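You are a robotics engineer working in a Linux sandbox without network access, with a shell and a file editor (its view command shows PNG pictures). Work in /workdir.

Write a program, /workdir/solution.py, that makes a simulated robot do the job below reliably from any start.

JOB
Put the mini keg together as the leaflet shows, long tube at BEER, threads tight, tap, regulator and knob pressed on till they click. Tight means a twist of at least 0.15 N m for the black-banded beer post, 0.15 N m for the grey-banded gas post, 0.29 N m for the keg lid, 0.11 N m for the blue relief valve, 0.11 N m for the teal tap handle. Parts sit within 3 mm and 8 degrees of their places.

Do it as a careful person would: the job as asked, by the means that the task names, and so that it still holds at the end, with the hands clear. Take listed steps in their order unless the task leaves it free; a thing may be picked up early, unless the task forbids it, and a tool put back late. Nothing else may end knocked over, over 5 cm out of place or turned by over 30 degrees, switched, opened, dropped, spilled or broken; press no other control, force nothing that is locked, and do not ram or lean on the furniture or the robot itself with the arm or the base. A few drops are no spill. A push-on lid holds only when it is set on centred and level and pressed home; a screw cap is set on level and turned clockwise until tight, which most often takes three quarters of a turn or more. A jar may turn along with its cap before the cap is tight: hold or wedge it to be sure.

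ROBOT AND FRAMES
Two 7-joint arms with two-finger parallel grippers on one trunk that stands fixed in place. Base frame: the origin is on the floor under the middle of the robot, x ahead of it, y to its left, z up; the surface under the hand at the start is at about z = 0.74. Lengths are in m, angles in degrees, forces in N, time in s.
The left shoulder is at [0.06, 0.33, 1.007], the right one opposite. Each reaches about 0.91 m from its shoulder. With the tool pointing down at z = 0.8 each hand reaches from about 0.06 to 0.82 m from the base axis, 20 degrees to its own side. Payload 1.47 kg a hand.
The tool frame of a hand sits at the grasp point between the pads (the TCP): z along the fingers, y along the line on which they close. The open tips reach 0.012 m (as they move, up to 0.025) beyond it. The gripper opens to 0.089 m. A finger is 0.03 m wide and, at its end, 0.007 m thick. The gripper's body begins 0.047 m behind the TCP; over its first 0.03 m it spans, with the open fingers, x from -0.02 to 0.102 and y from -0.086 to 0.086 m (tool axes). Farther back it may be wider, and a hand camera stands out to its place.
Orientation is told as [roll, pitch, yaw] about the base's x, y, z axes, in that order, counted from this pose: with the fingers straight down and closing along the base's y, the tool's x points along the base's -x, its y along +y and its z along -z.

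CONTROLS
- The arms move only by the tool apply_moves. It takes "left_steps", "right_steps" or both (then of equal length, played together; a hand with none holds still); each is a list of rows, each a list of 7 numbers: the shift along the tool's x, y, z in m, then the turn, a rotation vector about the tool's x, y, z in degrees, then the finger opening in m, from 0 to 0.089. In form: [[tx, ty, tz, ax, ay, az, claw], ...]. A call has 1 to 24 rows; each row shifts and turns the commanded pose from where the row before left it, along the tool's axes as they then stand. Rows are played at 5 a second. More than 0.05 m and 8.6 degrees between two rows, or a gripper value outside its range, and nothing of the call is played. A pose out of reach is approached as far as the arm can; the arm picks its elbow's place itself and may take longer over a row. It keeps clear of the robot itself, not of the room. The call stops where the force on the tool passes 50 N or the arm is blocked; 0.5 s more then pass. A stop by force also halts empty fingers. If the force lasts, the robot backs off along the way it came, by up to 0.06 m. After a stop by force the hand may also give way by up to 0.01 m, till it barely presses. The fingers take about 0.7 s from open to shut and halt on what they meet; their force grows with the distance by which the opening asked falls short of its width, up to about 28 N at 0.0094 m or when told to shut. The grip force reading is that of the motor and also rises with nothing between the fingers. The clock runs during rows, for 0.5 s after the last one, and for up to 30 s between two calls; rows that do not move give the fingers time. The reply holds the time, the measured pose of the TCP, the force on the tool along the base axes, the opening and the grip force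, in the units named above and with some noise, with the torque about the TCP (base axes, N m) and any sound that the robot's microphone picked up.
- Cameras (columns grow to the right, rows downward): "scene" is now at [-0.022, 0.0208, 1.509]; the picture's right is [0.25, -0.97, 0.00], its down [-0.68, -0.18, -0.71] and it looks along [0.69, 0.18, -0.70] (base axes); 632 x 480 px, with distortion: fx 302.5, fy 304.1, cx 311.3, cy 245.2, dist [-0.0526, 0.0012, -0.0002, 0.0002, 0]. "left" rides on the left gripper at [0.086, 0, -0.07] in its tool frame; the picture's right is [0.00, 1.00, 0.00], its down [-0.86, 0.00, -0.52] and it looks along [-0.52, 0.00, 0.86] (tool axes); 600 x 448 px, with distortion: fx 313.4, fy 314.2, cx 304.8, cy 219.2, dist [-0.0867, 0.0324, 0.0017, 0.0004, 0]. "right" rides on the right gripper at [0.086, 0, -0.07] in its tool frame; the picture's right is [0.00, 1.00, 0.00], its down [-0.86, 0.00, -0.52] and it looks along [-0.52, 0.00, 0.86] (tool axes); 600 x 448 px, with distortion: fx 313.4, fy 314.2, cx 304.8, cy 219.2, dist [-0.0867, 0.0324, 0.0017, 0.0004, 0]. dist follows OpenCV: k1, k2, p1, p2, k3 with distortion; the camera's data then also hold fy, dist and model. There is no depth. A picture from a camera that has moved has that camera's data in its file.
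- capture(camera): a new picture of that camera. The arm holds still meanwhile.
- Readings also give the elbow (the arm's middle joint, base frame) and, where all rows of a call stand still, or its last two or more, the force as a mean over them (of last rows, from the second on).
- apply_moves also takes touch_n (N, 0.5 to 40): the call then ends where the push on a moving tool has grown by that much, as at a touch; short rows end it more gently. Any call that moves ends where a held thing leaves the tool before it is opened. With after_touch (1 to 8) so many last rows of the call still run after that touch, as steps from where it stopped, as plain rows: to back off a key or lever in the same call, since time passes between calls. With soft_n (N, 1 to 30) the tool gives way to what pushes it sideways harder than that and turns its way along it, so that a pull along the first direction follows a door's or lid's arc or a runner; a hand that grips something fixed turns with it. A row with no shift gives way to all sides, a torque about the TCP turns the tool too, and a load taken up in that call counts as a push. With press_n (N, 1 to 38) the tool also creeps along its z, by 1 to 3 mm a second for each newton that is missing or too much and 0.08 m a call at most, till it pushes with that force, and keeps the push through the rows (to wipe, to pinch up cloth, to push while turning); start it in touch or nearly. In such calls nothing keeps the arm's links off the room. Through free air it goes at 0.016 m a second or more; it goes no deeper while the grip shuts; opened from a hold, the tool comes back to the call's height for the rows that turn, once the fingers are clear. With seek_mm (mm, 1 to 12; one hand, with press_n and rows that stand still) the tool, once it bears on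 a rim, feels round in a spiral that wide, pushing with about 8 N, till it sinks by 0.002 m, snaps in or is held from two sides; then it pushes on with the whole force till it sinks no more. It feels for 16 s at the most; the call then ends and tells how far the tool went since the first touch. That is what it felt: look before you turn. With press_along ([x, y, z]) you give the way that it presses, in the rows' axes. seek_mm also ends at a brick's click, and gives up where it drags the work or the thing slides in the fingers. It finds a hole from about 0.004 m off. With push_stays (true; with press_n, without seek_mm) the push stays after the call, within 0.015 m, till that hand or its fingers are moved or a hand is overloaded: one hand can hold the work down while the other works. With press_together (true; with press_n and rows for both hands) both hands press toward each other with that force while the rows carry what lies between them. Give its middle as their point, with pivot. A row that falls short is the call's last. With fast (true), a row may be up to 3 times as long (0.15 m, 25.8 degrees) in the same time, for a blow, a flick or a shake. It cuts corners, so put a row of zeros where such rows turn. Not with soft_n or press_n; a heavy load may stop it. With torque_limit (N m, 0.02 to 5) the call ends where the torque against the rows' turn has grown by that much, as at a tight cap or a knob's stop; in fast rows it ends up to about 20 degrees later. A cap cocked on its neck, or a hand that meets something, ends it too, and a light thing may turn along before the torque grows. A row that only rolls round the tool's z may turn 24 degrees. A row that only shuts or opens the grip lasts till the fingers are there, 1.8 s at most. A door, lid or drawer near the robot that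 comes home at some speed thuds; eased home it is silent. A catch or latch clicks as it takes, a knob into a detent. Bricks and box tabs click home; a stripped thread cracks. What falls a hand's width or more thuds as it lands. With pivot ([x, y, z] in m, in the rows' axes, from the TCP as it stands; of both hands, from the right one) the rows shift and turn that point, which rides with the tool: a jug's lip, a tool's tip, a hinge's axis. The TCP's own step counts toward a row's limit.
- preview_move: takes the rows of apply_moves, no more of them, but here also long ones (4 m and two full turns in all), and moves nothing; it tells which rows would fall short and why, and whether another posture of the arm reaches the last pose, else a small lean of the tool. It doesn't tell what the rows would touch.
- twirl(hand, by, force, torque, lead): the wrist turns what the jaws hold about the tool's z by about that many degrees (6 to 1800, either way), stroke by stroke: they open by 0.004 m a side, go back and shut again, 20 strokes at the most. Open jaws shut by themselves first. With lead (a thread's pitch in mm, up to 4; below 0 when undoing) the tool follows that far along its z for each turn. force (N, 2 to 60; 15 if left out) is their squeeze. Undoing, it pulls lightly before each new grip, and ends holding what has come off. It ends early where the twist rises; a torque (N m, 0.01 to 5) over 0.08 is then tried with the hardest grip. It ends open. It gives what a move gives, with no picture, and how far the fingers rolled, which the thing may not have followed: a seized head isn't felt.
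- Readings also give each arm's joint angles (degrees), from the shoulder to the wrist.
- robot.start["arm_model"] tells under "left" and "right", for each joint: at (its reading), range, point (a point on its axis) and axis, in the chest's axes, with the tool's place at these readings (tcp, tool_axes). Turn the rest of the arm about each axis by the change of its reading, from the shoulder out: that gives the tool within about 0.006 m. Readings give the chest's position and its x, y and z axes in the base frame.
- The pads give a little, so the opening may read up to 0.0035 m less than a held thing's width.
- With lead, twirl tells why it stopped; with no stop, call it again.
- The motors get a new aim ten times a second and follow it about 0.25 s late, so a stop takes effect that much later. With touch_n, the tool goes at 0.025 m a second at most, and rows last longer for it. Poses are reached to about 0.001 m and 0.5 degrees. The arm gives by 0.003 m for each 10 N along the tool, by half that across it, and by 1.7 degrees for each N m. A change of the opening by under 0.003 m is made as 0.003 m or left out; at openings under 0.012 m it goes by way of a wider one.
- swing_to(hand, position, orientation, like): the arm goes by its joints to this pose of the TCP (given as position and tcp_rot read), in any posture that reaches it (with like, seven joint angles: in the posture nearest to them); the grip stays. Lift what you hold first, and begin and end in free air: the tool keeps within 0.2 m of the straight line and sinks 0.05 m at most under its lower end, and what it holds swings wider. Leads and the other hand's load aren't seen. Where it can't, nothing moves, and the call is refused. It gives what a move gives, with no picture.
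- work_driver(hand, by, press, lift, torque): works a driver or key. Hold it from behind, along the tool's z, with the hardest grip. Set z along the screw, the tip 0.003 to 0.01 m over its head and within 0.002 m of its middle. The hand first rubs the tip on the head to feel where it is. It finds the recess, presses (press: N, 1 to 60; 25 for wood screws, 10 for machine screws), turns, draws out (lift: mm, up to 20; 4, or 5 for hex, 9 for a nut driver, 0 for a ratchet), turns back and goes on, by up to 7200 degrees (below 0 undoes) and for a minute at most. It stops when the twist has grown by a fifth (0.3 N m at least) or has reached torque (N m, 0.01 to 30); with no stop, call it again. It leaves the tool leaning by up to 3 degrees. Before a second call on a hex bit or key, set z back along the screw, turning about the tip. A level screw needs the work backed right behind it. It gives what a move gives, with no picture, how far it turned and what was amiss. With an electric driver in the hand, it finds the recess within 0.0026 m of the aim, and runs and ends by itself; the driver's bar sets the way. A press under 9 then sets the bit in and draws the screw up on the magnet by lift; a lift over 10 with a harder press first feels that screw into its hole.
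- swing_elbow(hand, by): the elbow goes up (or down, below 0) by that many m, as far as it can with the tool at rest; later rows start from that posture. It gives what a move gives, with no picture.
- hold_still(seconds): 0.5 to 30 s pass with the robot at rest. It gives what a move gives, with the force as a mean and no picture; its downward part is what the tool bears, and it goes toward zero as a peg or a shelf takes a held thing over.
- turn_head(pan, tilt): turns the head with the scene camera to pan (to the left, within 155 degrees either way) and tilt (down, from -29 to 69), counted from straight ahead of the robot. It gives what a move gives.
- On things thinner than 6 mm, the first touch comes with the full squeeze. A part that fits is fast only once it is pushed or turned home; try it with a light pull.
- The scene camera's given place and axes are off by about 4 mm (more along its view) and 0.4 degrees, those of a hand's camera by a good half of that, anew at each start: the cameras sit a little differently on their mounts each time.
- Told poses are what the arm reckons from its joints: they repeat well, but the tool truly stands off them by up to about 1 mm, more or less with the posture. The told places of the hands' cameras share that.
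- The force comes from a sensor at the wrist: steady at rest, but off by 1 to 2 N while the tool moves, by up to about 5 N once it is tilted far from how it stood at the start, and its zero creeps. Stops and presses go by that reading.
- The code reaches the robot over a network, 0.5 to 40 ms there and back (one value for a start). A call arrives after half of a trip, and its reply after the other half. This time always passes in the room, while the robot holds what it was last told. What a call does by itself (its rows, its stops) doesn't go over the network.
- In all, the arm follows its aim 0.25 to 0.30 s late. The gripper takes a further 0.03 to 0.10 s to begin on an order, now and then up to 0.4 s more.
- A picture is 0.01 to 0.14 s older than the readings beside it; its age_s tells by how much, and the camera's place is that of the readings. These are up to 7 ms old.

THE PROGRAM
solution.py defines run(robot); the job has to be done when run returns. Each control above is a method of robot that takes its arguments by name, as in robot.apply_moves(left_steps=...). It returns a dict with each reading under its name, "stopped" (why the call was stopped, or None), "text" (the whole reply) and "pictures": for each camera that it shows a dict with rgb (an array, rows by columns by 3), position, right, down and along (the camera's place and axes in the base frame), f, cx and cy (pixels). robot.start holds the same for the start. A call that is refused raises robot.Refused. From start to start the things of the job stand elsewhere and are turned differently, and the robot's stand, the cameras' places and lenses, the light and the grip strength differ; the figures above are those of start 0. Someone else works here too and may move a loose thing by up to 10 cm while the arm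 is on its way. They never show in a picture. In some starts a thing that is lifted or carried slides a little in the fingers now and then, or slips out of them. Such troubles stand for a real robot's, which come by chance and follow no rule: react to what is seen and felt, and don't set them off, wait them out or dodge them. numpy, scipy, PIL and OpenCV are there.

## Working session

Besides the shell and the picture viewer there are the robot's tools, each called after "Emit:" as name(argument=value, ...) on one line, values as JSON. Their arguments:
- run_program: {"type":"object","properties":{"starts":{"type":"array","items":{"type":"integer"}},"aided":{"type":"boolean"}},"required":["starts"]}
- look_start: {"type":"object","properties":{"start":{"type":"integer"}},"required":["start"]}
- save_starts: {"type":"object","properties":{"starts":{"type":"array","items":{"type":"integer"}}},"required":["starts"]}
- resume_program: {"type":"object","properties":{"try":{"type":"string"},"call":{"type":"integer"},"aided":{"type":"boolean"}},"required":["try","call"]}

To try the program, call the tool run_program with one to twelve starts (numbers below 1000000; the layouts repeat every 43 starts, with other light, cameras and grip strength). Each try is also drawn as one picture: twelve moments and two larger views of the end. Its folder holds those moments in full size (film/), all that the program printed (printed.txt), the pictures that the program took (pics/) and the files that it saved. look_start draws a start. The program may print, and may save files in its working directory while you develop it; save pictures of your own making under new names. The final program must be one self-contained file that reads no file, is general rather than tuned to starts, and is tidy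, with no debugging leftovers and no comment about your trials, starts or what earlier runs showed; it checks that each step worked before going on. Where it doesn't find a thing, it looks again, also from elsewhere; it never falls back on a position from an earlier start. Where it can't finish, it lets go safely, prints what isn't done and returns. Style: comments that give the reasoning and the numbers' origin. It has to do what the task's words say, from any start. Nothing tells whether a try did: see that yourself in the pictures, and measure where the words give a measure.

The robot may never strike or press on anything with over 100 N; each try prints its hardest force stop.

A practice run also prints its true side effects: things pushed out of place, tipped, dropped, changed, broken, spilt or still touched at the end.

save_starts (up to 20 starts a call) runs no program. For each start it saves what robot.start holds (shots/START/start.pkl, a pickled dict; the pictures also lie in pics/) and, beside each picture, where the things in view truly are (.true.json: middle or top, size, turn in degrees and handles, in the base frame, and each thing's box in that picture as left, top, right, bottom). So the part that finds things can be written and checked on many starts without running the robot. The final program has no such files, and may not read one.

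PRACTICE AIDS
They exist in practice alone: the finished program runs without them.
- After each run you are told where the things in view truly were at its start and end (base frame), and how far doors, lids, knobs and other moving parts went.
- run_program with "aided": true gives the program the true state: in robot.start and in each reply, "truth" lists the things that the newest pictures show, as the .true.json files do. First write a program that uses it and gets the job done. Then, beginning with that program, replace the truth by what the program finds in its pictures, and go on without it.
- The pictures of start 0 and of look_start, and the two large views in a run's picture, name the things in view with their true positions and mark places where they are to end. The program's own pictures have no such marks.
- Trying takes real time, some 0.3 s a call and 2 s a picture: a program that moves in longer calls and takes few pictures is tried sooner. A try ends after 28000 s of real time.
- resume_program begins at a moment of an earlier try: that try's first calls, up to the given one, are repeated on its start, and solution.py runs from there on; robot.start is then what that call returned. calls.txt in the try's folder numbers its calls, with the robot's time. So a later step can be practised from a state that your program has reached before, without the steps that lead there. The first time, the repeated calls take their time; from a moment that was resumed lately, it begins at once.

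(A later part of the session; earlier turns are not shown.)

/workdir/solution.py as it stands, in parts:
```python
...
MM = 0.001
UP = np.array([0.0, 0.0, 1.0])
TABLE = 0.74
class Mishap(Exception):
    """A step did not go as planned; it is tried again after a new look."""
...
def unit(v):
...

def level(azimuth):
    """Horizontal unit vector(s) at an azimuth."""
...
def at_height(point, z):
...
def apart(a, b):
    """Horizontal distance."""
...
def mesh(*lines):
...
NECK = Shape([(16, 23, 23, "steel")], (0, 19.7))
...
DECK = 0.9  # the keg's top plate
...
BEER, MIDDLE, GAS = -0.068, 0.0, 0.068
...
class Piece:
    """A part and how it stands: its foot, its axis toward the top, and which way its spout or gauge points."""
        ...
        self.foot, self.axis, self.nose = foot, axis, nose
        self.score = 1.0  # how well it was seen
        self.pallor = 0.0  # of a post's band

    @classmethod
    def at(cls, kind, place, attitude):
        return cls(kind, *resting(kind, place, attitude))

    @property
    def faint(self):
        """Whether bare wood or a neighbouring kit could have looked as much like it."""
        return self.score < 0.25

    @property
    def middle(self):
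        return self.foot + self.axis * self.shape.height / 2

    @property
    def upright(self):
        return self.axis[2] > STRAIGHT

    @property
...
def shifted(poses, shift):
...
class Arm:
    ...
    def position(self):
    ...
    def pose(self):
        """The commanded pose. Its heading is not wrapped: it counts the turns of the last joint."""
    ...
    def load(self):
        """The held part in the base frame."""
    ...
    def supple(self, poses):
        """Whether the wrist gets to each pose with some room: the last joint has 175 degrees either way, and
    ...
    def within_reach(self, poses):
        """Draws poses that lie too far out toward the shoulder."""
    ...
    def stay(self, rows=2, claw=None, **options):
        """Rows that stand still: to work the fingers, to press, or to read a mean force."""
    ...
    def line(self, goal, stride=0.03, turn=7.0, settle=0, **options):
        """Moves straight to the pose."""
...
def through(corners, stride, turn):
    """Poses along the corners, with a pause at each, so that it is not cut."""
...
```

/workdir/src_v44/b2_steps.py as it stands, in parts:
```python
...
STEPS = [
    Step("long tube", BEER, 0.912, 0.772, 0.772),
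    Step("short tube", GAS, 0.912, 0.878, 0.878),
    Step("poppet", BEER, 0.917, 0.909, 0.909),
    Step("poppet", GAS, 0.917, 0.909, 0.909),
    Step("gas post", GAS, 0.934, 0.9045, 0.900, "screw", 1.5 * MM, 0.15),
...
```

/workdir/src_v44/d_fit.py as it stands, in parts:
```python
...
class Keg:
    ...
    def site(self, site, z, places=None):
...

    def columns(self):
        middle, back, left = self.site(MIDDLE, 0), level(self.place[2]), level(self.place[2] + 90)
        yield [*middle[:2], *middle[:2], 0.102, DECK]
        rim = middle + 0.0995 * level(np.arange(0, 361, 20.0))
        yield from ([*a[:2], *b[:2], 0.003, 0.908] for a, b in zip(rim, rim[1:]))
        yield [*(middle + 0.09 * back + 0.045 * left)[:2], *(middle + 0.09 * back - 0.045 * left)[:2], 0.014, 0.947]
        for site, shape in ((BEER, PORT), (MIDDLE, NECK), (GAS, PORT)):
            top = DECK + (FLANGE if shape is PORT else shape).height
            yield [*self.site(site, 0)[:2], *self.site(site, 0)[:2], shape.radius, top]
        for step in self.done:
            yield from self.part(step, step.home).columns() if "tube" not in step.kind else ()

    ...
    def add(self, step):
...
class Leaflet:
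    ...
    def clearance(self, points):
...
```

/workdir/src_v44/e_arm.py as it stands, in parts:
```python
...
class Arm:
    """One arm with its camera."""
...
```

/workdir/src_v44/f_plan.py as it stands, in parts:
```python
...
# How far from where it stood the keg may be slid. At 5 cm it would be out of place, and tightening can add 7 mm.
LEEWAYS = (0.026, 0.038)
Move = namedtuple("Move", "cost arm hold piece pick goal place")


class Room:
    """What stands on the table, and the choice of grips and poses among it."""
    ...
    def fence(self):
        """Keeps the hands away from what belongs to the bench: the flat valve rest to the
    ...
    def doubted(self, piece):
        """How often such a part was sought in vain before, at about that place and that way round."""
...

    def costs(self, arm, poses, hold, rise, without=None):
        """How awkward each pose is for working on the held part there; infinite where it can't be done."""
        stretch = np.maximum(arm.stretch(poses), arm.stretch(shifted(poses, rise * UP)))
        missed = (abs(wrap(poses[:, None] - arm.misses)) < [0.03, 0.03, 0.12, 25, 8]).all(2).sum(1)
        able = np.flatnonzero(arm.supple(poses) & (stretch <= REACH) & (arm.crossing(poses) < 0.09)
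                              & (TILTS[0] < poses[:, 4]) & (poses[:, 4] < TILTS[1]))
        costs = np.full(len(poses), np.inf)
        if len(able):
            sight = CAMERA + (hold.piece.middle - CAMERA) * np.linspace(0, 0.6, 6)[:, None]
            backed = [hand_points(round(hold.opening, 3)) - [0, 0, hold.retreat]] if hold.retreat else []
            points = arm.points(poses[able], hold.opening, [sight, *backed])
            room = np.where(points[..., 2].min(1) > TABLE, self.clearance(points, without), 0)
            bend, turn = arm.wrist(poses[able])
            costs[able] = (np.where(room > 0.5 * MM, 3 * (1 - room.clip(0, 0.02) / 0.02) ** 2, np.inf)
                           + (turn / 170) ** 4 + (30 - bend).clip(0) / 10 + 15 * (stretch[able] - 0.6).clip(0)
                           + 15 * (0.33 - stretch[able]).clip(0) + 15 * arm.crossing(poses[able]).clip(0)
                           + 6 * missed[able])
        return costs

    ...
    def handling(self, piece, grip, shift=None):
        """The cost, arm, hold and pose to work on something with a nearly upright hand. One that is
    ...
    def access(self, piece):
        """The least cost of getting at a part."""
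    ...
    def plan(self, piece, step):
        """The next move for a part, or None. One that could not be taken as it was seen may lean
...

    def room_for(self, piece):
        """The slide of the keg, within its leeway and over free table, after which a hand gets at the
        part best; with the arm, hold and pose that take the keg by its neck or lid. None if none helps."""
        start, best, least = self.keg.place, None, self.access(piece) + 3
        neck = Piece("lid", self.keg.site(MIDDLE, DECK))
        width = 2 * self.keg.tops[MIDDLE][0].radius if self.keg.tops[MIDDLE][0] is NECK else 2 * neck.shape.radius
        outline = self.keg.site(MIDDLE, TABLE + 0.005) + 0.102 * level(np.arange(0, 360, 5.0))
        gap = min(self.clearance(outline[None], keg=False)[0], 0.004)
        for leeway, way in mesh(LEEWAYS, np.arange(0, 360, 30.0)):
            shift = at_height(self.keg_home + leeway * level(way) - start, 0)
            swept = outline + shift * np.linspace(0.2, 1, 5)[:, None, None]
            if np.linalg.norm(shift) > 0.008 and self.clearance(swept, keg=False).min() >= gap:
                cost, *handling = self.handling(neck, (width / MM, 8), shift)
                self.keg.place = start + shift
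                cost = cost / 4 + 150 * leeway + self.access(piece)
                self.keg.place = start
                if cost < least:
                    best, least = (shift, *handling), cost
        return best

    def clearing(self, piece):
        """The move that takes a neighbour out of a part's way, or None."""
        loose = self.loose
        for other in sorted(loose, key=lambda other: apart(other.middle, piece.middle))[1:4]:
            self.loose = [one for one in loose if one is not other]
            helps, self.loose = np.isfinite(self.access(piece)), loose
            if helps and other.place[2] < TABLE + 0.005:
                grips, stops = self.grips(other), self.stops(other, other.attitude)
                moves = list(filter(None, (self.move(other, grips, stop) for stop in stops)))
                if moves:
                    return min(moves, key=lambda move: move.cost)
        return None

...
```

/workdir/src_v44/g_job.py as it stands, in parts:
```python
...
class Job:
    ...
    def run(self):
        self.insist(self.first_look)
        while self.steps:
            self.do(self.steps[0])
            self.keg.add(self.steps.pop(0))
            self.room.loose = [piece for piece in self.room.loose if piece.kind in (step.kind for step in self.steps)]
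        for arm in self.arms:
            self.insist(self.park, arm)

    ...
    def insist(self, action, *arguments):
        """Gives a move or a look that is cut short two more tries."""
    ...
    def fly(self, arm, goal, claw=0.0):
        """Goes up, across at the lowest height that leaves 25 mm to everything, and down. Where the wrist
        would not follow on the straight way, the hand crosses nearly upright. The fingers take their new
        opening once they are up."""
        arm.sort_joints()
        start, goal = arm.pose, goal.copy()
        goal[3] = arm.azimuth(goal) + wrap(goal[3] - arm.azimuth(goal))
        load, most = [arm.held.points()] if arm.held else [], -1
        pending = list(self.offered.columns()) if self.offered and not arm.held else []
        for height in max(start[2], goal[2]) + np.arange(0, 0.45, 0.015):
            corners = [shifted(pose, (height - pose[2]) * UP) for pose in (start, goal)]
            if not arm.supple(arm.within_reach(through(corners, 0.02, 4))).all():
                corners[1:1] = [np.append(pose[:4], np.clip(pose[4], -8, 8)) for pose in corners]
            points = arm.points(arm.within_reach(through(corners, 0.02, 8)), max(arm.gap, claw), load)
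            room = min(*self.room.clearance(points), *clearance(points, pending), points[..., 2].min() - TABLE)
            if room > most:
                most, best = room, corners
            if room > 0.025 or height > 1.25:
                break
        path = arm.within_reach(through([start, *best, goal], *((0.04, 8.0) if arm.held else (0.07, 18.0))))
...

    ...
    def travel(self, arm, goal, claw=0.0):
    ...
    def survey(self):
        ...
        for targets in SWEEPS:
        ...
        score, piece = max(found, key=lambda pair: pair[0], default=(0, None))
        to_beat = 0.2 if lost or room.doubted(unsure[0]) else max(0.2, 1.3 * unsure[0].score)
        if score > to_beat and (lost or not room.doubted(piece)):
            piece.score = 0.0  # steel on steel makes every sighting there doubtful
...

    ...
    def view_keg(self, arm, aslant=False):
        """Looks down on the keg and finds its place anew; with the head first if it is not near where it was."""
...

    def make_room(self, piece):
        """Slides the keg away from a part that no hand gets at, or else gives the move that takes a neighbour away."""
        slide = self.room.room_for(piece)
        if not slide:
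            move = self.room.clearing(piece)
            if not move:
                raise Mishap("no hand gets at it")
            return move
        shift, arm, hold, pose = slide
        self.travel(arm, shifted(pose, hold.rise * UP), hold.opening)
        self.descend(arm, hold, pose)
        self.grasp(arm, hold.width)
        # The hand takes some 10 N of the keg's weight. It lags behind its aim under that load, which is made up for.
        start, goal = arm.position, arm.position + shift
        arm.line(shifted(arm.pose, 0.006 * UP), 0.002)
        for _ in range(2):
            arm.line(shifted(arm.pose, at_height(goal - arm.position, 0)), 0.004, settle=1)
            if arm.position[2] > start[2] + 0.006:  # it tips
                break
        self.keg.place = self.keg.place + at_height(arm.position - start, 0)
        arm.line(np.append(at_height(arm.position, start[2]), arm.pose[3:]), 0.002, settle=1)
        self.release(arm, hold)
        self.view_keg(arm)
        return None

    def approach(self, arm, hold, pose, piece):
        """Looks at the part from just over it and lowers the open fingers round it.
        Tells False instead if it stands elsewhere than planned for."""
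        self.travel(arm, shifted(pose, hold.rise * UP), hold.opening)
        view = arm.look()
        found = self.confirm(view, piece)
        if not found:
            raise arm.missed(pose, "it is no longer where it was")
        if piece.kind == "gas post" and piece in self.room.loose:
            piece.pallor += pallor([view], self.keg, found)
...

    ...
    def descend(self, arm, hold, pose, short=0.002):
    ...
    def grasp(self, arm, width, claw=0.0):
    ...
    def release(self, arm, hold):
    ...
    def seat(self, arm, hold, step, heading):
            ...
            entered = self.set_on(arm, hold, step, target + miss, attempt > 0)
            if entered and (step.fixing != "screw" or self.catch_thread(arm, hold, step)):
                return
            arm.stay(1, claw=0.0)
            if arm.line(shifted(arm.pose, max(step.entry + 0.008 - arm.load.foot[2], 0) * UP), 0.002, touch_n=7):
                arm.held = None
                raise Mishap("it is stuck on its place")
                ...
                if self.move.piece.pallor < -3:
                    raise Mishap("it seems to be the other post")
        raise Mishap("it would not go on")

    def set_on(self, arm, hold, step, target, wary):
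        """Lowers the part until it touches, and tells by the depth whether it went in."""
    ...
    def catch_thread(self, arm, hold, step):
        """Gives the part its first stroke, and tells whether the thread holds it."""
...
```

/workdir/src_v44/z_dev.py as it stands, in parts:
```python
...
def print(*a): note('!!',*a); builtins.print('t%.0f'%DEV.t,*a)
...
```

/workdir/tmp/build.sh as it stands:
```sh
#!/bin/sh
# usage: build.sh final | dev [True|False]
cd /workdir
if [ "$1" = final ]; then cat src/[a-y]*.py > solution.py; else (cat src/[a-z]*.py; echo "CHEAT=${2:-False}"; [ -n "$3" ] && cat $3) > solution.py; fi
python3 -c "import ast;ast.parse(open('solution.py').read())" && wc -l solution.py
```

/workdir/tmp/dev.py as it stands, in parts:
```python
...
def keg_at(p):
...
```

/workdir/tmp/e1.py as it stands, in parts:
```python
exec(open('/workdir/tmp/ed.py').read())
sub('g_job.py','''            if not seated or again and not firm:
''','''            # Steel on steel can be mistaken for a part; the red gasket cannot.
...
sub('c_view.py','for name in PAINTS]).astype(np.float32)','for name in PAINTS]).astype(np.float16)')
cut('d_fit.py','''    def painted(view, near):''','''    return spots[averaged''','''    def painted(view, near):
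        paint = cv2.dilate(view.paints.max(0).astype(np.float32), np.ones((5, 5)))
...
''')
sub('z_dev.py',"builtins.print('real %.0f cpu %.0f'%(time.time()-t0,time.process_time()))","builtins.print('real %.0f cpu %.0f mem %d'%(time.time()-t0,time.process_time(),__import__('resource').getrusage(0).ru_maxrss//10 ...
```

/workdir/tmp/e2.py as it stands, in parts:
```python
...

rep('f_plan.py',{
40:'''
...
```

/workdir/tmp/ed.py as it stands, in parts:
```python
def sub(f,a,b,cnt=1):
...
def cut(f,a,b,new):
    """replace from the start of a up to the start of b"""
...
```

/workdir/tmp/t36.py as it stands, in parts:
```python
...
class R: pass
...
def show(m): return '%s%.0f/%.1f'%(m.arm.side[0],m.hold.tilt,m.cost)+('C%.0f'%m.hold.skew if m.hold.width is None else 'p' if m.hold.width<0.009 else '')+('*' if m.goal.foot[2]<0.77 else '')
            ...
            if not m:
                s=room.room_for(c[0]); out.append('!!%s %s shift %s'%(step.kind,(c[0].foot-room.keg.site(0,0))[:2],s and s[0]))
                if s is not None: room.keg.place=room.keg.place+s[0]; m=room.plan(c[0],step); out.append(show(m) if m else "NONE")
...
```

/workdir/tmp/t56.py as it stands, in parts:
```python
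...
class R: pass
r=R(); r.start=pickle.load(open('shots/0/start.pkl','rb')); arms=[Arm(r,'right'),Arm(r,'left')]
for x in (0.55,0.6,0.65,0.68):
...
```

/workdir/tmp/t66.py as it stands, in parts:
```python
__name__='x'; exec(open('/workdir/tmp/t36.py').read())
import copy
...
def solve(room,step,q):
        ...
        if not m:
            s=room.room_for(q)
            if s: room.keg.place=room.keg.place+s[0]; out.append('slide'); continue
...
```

```bash
cd /workdir; cat > tmp/e7.py <<'E'
exec(open('/workdir/tmp/ed.py').read())
# keg-top sighting against a part that is plain to see on the table
sub('g_job.py',"""        to_beat = 0.2 if lost or room.doubted(unsure[0]) else max(0.2, 1.3 * unsure[0].score)
        if score > to_beat and""","""        to_beat = 0 if lost else unsure[0].score * (0.75 if room.doubted(unsure[0]) else 1.3)
        if score > max(0.2, to_beat) and""")
# slides
sub('f_plan.py',"""LEEWAYS = (0.026, 0.038)
""","""LEEWAYS = (0.026, 0.038)
FAR_LEEWAYS = (0.055, 0.075)  # as a last resort; from there it has to be slid back
""")
cut('f_plan.py',"    def room_for(self, piece):","    def clearing(",'''    def slides(self, leeways):
        """The slides over free table that take the keg that far from where it stood, each with its cost.
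        A slide is the shift, and the arm, hold and pose that take the keg by its neck or lid."""
        neck = Piece("lid", self.keg.site(MIDDLE, DECK))
        width = 2 * (NECK if self.keg.open else neck.shape).radius
        outline = self.keg.site(MIDDLE, TABLE + 0.005) + 0.102 * level(np.arange(0, 360, 5.0))
        gap = min(self.clearance(outline[None], keg=False)[0], 0.004)
        for leeway, way in mesh(leeways, np.arange(0, 360, 30.0)):
            shift = at_height(self.keg_home + leeway * level(way) - self.keg.place, 0)
            swept = outline + shift * np.linspace(0.2, 1, 5)[:, None, None]
            if np.linalg.norm(shift) > 0.008 and self.clearance(swept, keg=False).min() >= gap:
                cost, *handling = self.handling(neck, (width / MM, 8), shift)
                if np.isfinite(cost):
                    yield cost / 4 + 150 * leeway, (shift, *handling)

    def room_for(self, piece, leeways):
        """The slide after which a hand gets at the part best, or None if none helps."""
        start, best, least = self.keg.place, None, self.access(piece) + 3
        for cost, slide in self.slides(leeways):
            self.keg.place = start + slide[0]
            cost += self.access(piece)
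            self.keg.place = start
            if cost < least:
                best, least = slide, cost
        return best

    def way_back(self):
        """The slide that brings the keg back, if it is about to be out of place; else None."""
        slides = self.slides(LEEWAYS[:1]) if apart(self.keg.place, self.keg_home) > 0.045 else []
        return min(slides, key=lambda pair: pair[0] + 100 * np.linalg.norm(pair[1][0]), default=(0, None))[1]

''')
sub('d_fit.py',"""    def columns(self):
        middle, back, left""","""    @property
    def open(self):
        return self.tops[MIDDLE][0] is NECK

    def columns(self):
        middle, back, left""")
cut('g_job.py',"    def make_room(self, piece):","    def approach(",'''    def make_room(self, piece):
        """Slides the keg away from a part that no hand gets at, or else gives the move that takes a neighbour away."""
        slide = self.room.room_for(piece, LEEWAYS)
        move = None if slide else self.room.clearing(piece)
        if not move:
            slide = slide or self.room.room_for(piece, FAR_LEEWAYS)
            if not slide:
                raise Mishap("no hand gets at it")
            self.slide_keg(*slide)
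        return move

    def slide_back(self):
        for _ in range(3):
            slide = self.room.way_back()
            if slide:
                self.slide_keg(*slide)

    def slide_keg(self, shift, arm, hold, pose):
        self.travel(arm, shifted(pose, hold.rise * UP), hold.opening)
        self.descend(arm, hold, pose)
        self.grasp(arm, hold.width)
        # The hand takes some 10 N of the keg's weight. It lags behind its aim under that load, which is made up for.
        start, goal = arm.position, arm.position + shift
        arm.line(shifted(arm.pose, 0.006 * UP), 0.002)
        for _ in range(4):
            arm.line(shifted(arm.pose, at_height(goal - arm.position, 0)), 0.004, settle=1)
            if apart(goal, arm.position) < 0.003 or arm.position[2] > start[2] + 0.006:  # it is there, or it tips
                break
        self.keg.place = self.keg.place + at_height(arm.position - start, 0)
        arm.line(np.append(at_height(arm.position, start[2]), arm.pose[3:]), 0.002, settle=1)
        self.release(arm, hold)
        self.view_keg(arm)

''')
sub('g_job.py',"""for step in self.steps)]
""","""for step in self.steps)]
            self.insist(self.slide_back)
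""")
# early way out of a bad hold
sub('g_job.py',"""                return
            arm.stay(1, claw=0.0)
""","""                return
            arm.stay(1, claw=0.0)
""")
sub('g_job.py',"""            if entered and (step.fixing != "screw" or self.catch_thread(arm, hold, step)):
""","""            too_low = arm.load.foot[2] < step.home - MM  # then it is not where it seems to be in the hand
            if entered and (step.fixing != "screw" or self.catch_thread(arm, hold, step)):
""")
sub('g_job.py',"""                    raise Mishap("it seems to be the other post")
""","""                    raise Mishap("it seems to be the other post")
            if too_low:
                raise Mishap("it has slid up in the fingers")
""")
# round the open neck
sub('g_job.py',"""        for height in max(start[2], goal[2]) + np.arange(0, 0.45, 0.015):
            corners = [shifted(pose, (height - pose[2]) * UP) for pose in (start, goal)]
            if not arm.supple(arm.within_reach(through(corners, 0.02, 4))).all():
                corners[1:1] =""","""        route = self.room.route(start, goal, arm.held)
        for height in max(start[2], goal[2]) + np.arange(0, 0.45, 0.015):
            corners = [shifted(pose, (height - pose[2]) * UP) for pose in route]
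            if not arm.supple(arm.within_reach(through(corners, 0.02, 4))).all():
                corners[1:-1] =""")
sub('f_plan.py',"""    def costs(self, arm, poses""",'''    def route(self, start, goal, load):
        """The corners of a way across. What would go through the open neck is carried round
        it, since nothing can be got out of the keg again."""
        way, neck = at_height(goal[:3] - start[:3], 0), at_height(self.keg.place - start[:3], 0)
        share = neck @ way / (way @ way + 1e-9)
        aside = share * way - neck
        small = load and load.shape.radius < NECK.radius and self.keg.open
        if small and 0 < share < 1 and np.linalg.norm(aside) < 0.045:
            return [start, shifted(start + share * (goal - start), 0.055 * unit(aside) - aside), goal]
        return [start, goal]

    def costs(self, arm, poses''')
sub('z_dev.py','most=5','most=10')
E
python3 tmp/e7.py; sed -i 's/room.room_for(q)/(room.room_for(q,LEEWAYS) or (None if room.clearing(q) else room.room_for(q,FAR_LEEWAYS)))/; s/out.append(.slide.)/out.append("slide%.0f"%(apart(room.keg.place,room.keg_home)*1000))/' tmp/t66.py; sed -i 's/room.room_for(c\[0\])/room.room_for(c[0],LEEWAYS)/' tmp/t36.py; grep -n "NECK" src/*.py | cut -c1-150; sh tmp/build.sh dev False; awk 'length>120' solution.py | head -3 | cut -c1-80; (timeout 280 python3 tmp/t66.py 0 70 > tmp/o1.txt 2>&1 & timeout 280 python3 tmp/t66.py 70 140 > tmp/o2.txt 2>&1; wait); cat tmp/o1.txt tmp/o2.txt | grep -E "FAIL|slide|Error|Trace|line" | cut -c1-170; cat tmp/o1.txt tmp/o2.txt | wc -l
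```

```text
src/b1_shape.py:137:NECK = Shape([(16, 23, 23, "steel")], (0, 19.7))
src/d_fit.py:61:        self.tops = {BEER: (PORT, DECK), MIDDLE: (NECK, DECK), GAS: (PORT, DECK)}  # shape and its foot's height
src/d_fit.py:69:        return self.tops[MIDDLE][0] is NECK
src/d_fit.py:77:        for site, shape in ((BEER, PORT), (MIDDLE, NECK), (GAS, PORT)):
src/d_fit.py:360:    shape, (neck, _) = SHAPES[step.kind], locate(view, NECK, keg.site(MIDDLE, DECK), 1.4 * MM)
src/d_fit.py:361:    view.hide(neck + NECK.height * UP + (NECK.radius + MM) * level(np.arange(0, 360, 15.0)))
src/f_plan.py:85:        small = load and load.shape.radius < NECK.radius and self.keg.open
src/f_plan.py:270:        width = 2 * (NECK if self.keg.open else neck.shape).radius
2465 solution.py
NAMES={'long dip tube':'long tube','short dip tube':'short tube','poppet':'poppe
class DEV: job=None; n=0; calls=0; t=0; tag=''; truth=None; T={}; log=None; chea
                p.update(cam=c,tag=fr+' '+(j.steps[0].kind if j.steps else ''),t
FAIL 1 st 15 gasket keg [0.55 0.05] at [-0.174 -0.037] r 0.178 h -129 lean 21 r-15/29.6C270* l0/29.0C270* l0/29.0C270* l0/29.0C270* l0/29.0C270* l0/29.0C270* r0/29.3C90* 
FAIL 6 st 14 gasket keg [0.55 0.  ] at [-0.163  0.059] r 0.174 h -134 lean 21 r-15/29.9C270* r30/32.7C105* r0/29.0C90* r0/29.0C90* r0/29.0C90* r0/29.0C90* r0/29.0C90* r0/
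OK   15 st 29 tap keg [0.6 0.1] at [ 0.12  -0.046] r 0.129 h -101 lean 98 slide26 r-43/14.1* l63/8.5* l0/1.0 7s
OK   16 st 17 lid keg [0.55 0.1 ] at [ 0.198 -0.008] r 0.198 h -15 lean 90 slide55 l-15/17.0C195* l60/9.6* l-5/0.7 8s
OK   20 st 28 poppet keg [ 0.55 -0.1 ] at [-0.003  0.112] r 0.112 h 36 lean 90 slide26 l65/4.4 5s
FAIL 26 st 27 gasket keg [0.55 0.  ] at [-0.089  0.13 ] r 0.157 h -163 lean 21 l-15/30.4C270* l-15/29.7C270* l-15/29.7C270* l-15/29.5C270* l-15/29.7C270* l-15/29.7C270* l
OK   30 st 3 poppet keg [0.55 0.05] at [-0.027  0.128] r 0.131 h -128 lean 180 slide38 r-120/11.3* r65/3.2 13s
FAIL 38 st 7 gasket keg [0.55 0.  ] at [-0.206  0.172] r 0.268 h 14 lean 21 r15/30.0C90* r0/29.3C90* r0/29.2C90* r0/29.2C90* r0/29.3C90* r0/29.2C90* r0/29.2C90* r0/29.2C9
OK   44 st 21 short tube keg [0.55 0.1 ] at [0.018 0.114] r 0.115 h 59 lean 180 slide26 l-120/12.3* l60/4.7 5s
OK   47 st 3 tap keg [0.55 0.05] at [0.146 0.028] r 0.149 h 72 lean 98 slide55 l-15/19.6C60* l63/10.8* l5/2.6 18s
FAIL 68 st 15 gasket keg [0.55 0.05] at [-0.172 -0.068] r 0.185 h 59 lean 21 l0/29.0C270* l0/29.0C270* l0/29.0C270* l0/29.0C270* r0/29.4C90* r0/29.0C90* r0/29.0C90* l0/29
FAIL 73 st 26 gasket keg [0.65 0.  ] at [-0.104  0.187] r 0.213 h 64 lean 21 l0/29.5C285* l0/29.0C270* l0/29.0C270* l0/29.0C270* l0/29.0C270* l0/29.0C270* l0/29.0C270* l0
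OK   81 st 1 beer post keg [0.6  0.05] at [ 0.123 -0.074] r 0.143 h -179 lean 92 slide26 r-15/13.6C90* r62/5.8* r0/0.6 10s
OK   96 st 26 tap keg [0.65 0.  ] at [ 0.117 -0.061] r 0.132 h 67 lean 98 slide38 r128/12.5* r63/8.6* r30/3.4 8s
FAIL 99 st 30 gasket keg [0.55 0.1 ] at [0.165 0.154] r 0.225 h -155 lean 21 l-15/31.8C270* l0/29.1C270* l0/29.0C270* l0/29.0C270* l0/29.0C270* l0/29.0C270* l0/29.0C270* 
OK   102 st 14 poppet keg [0.55 0.  ] at [0.11 0.06] r 0.126 h 58 lean 180 slide26 l150/9.4* l55/2.6 6s
130
```

```bash
cd /workdir; cat > tmp/t121.py <<'E'
__name__='x'; exec(open('/workdir/tmp/t36.py').read())
def room_at(run,no):
    p=pickle.load(open('runs/%s/p%s.pkl'%(run,no),'rb')); p0=pickle.load(open('runs/%s/p016.pkl'%run,'rb'))
    r=R(); r.start=pickle.load(open('shots/0/start.pkl','rb')); room=Room([Arm(r,'right'),Arm(r,'left')]); room.keg.place=p0['keg']; room.fence()
    room.keg=keg_at(p); room.leaflet.place=p['leaflet']; room.stand=p['stand']; room.loose=[Piece(*q) for q in p['loose']]
    return room,STEPS[len(STEPS)-p['todo']]
room,step=room_at(sys.argv[1],sys.argv[2]); q=[p for p in room.loose if p.kind==step.kind][0]
print(step.kind,q.foot,room.keg.place,room.plan(q,step))
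start=room.keg.place
for L in (LEEWAYS,FAR_LEEWAYS):
    for cost,s in room.slides(L):
        room.keg.place=start+s[0]; a=room.access(q); room.keg.place=start
        print('%.1f'%cost,s[0][:2],s[1].side,s[2].tilt,'access %.1f'%a)
m=room.clearing(q); print('clearing',m and (m.piece.kind,show(m)))
s=room.room_for(q,FAR_LEEWAYS)
if s:
    room.keg.place=start+s[0]; print(show(room.plan(q,step))); room.loose.remove(q)
    for st in STEPS[STEPS.index(step):]:
        room.keg.add(st); room.loose=[p for p in room.loose if p.kind!=st.kind]; b=room.way_back(); print(st.kind,b and (b[0],b[1].side,b[2].tilt,b[3]))
E
python3 tmp/t121.py 047_start142 038
```

```text
lid [0.7553 0.0094 0.74  ] [ 0.5992  0.0502 -0.6974] None
4.4 [0.0264 0.0002] left 0.0 access inf
4.4 [-0.0222  0.0132] left 0.0 access inf
4.4 [-0.0256  0.0002] left 0.0 access inf
4.4 [-0.0222 -0.0129] left 0.0 access inf
4.4 [-0.0126 -0.0224] left 0.0 access inf
4.4 [ 0.0004 -0.0258] left 0.0 access inf
4.4 [ 0.0134 -0.0224] left 0.0 access inf
4.4 [ 0.0229 -0.0129] left 0.0 access inf
6.2 [-0.0325  0.0192] left 0.0 access inf
6.2 [-0.0376  0.0002] left 0.0 access inf
6.2 [-0.0325 -0.0188] left 0.0 access inf
6.2 [-0.0186 -0.0328] left 0.0 access inf
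6.2 [ 0.0004 -0.0378] left 0.0 access inf
6.2 [ 0.0194 -0.0328] left 0.0 access inf
8.7 [-0.0473 -0.0274] left 0.0 access inf
8.7 [-0.0271 -0.0475] left 0.0 access inf
8.7 [ 0.0004 -0.0548] left 0.0 access inf
11.7 [-0.0646 -0.0374] left 0.0 access 6.6
11.7 [-0.0371 -0.0648] left 0.0 access inf
11.7 [ 0.0004 -0.0748] left 0.0 access inf
clearing None
l55/9.3
lid (array([0.0424, 0.0245, 0.    ]), 'left', np.float64(0.0), array([  0.5346,   0.0129,   0.9292, -60.    ,   0.    ]))
valve (array([0.0424, 0.0245, 0.    ]), 'left', np.float64(0.0), array([  0.5346,   0.0129,   0.9292, -60.    ,   0.    ]))
tap (array([0.0424, 0.0245, 0.    ]), 'left', np.float64(0.0), array([  0.5346,   0.0129,   0.9292, -60.    ,   0.    ]))
regulator (array([0.0424, 0.0245, 0.    ]), 'left', np.float64(0.0), array([  0.5346,   0.0129,   0.9292, -60.    ,   0.    ]))
handle (array([0.0424, 0.0245, 0.    ]), 'left', np.float64(0.0), array([  0.5346,   0.0129,   0.9292, -60.    ,   0.    ]))
knob (array([0.0424, 0.0245, 0.    ]), 'left', np.float64(0.0), array([  0.5346,   0.0129,   0.9292, -60.    ,   0.    ]))
```

```bash
cd /workdir; cp -r src src_v45; sh tmp/build.sh dev False; df -h /workdir | tail -1
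```

```text
2465 solution.py
/dev/vda        252G   22G   60G  27% /
```

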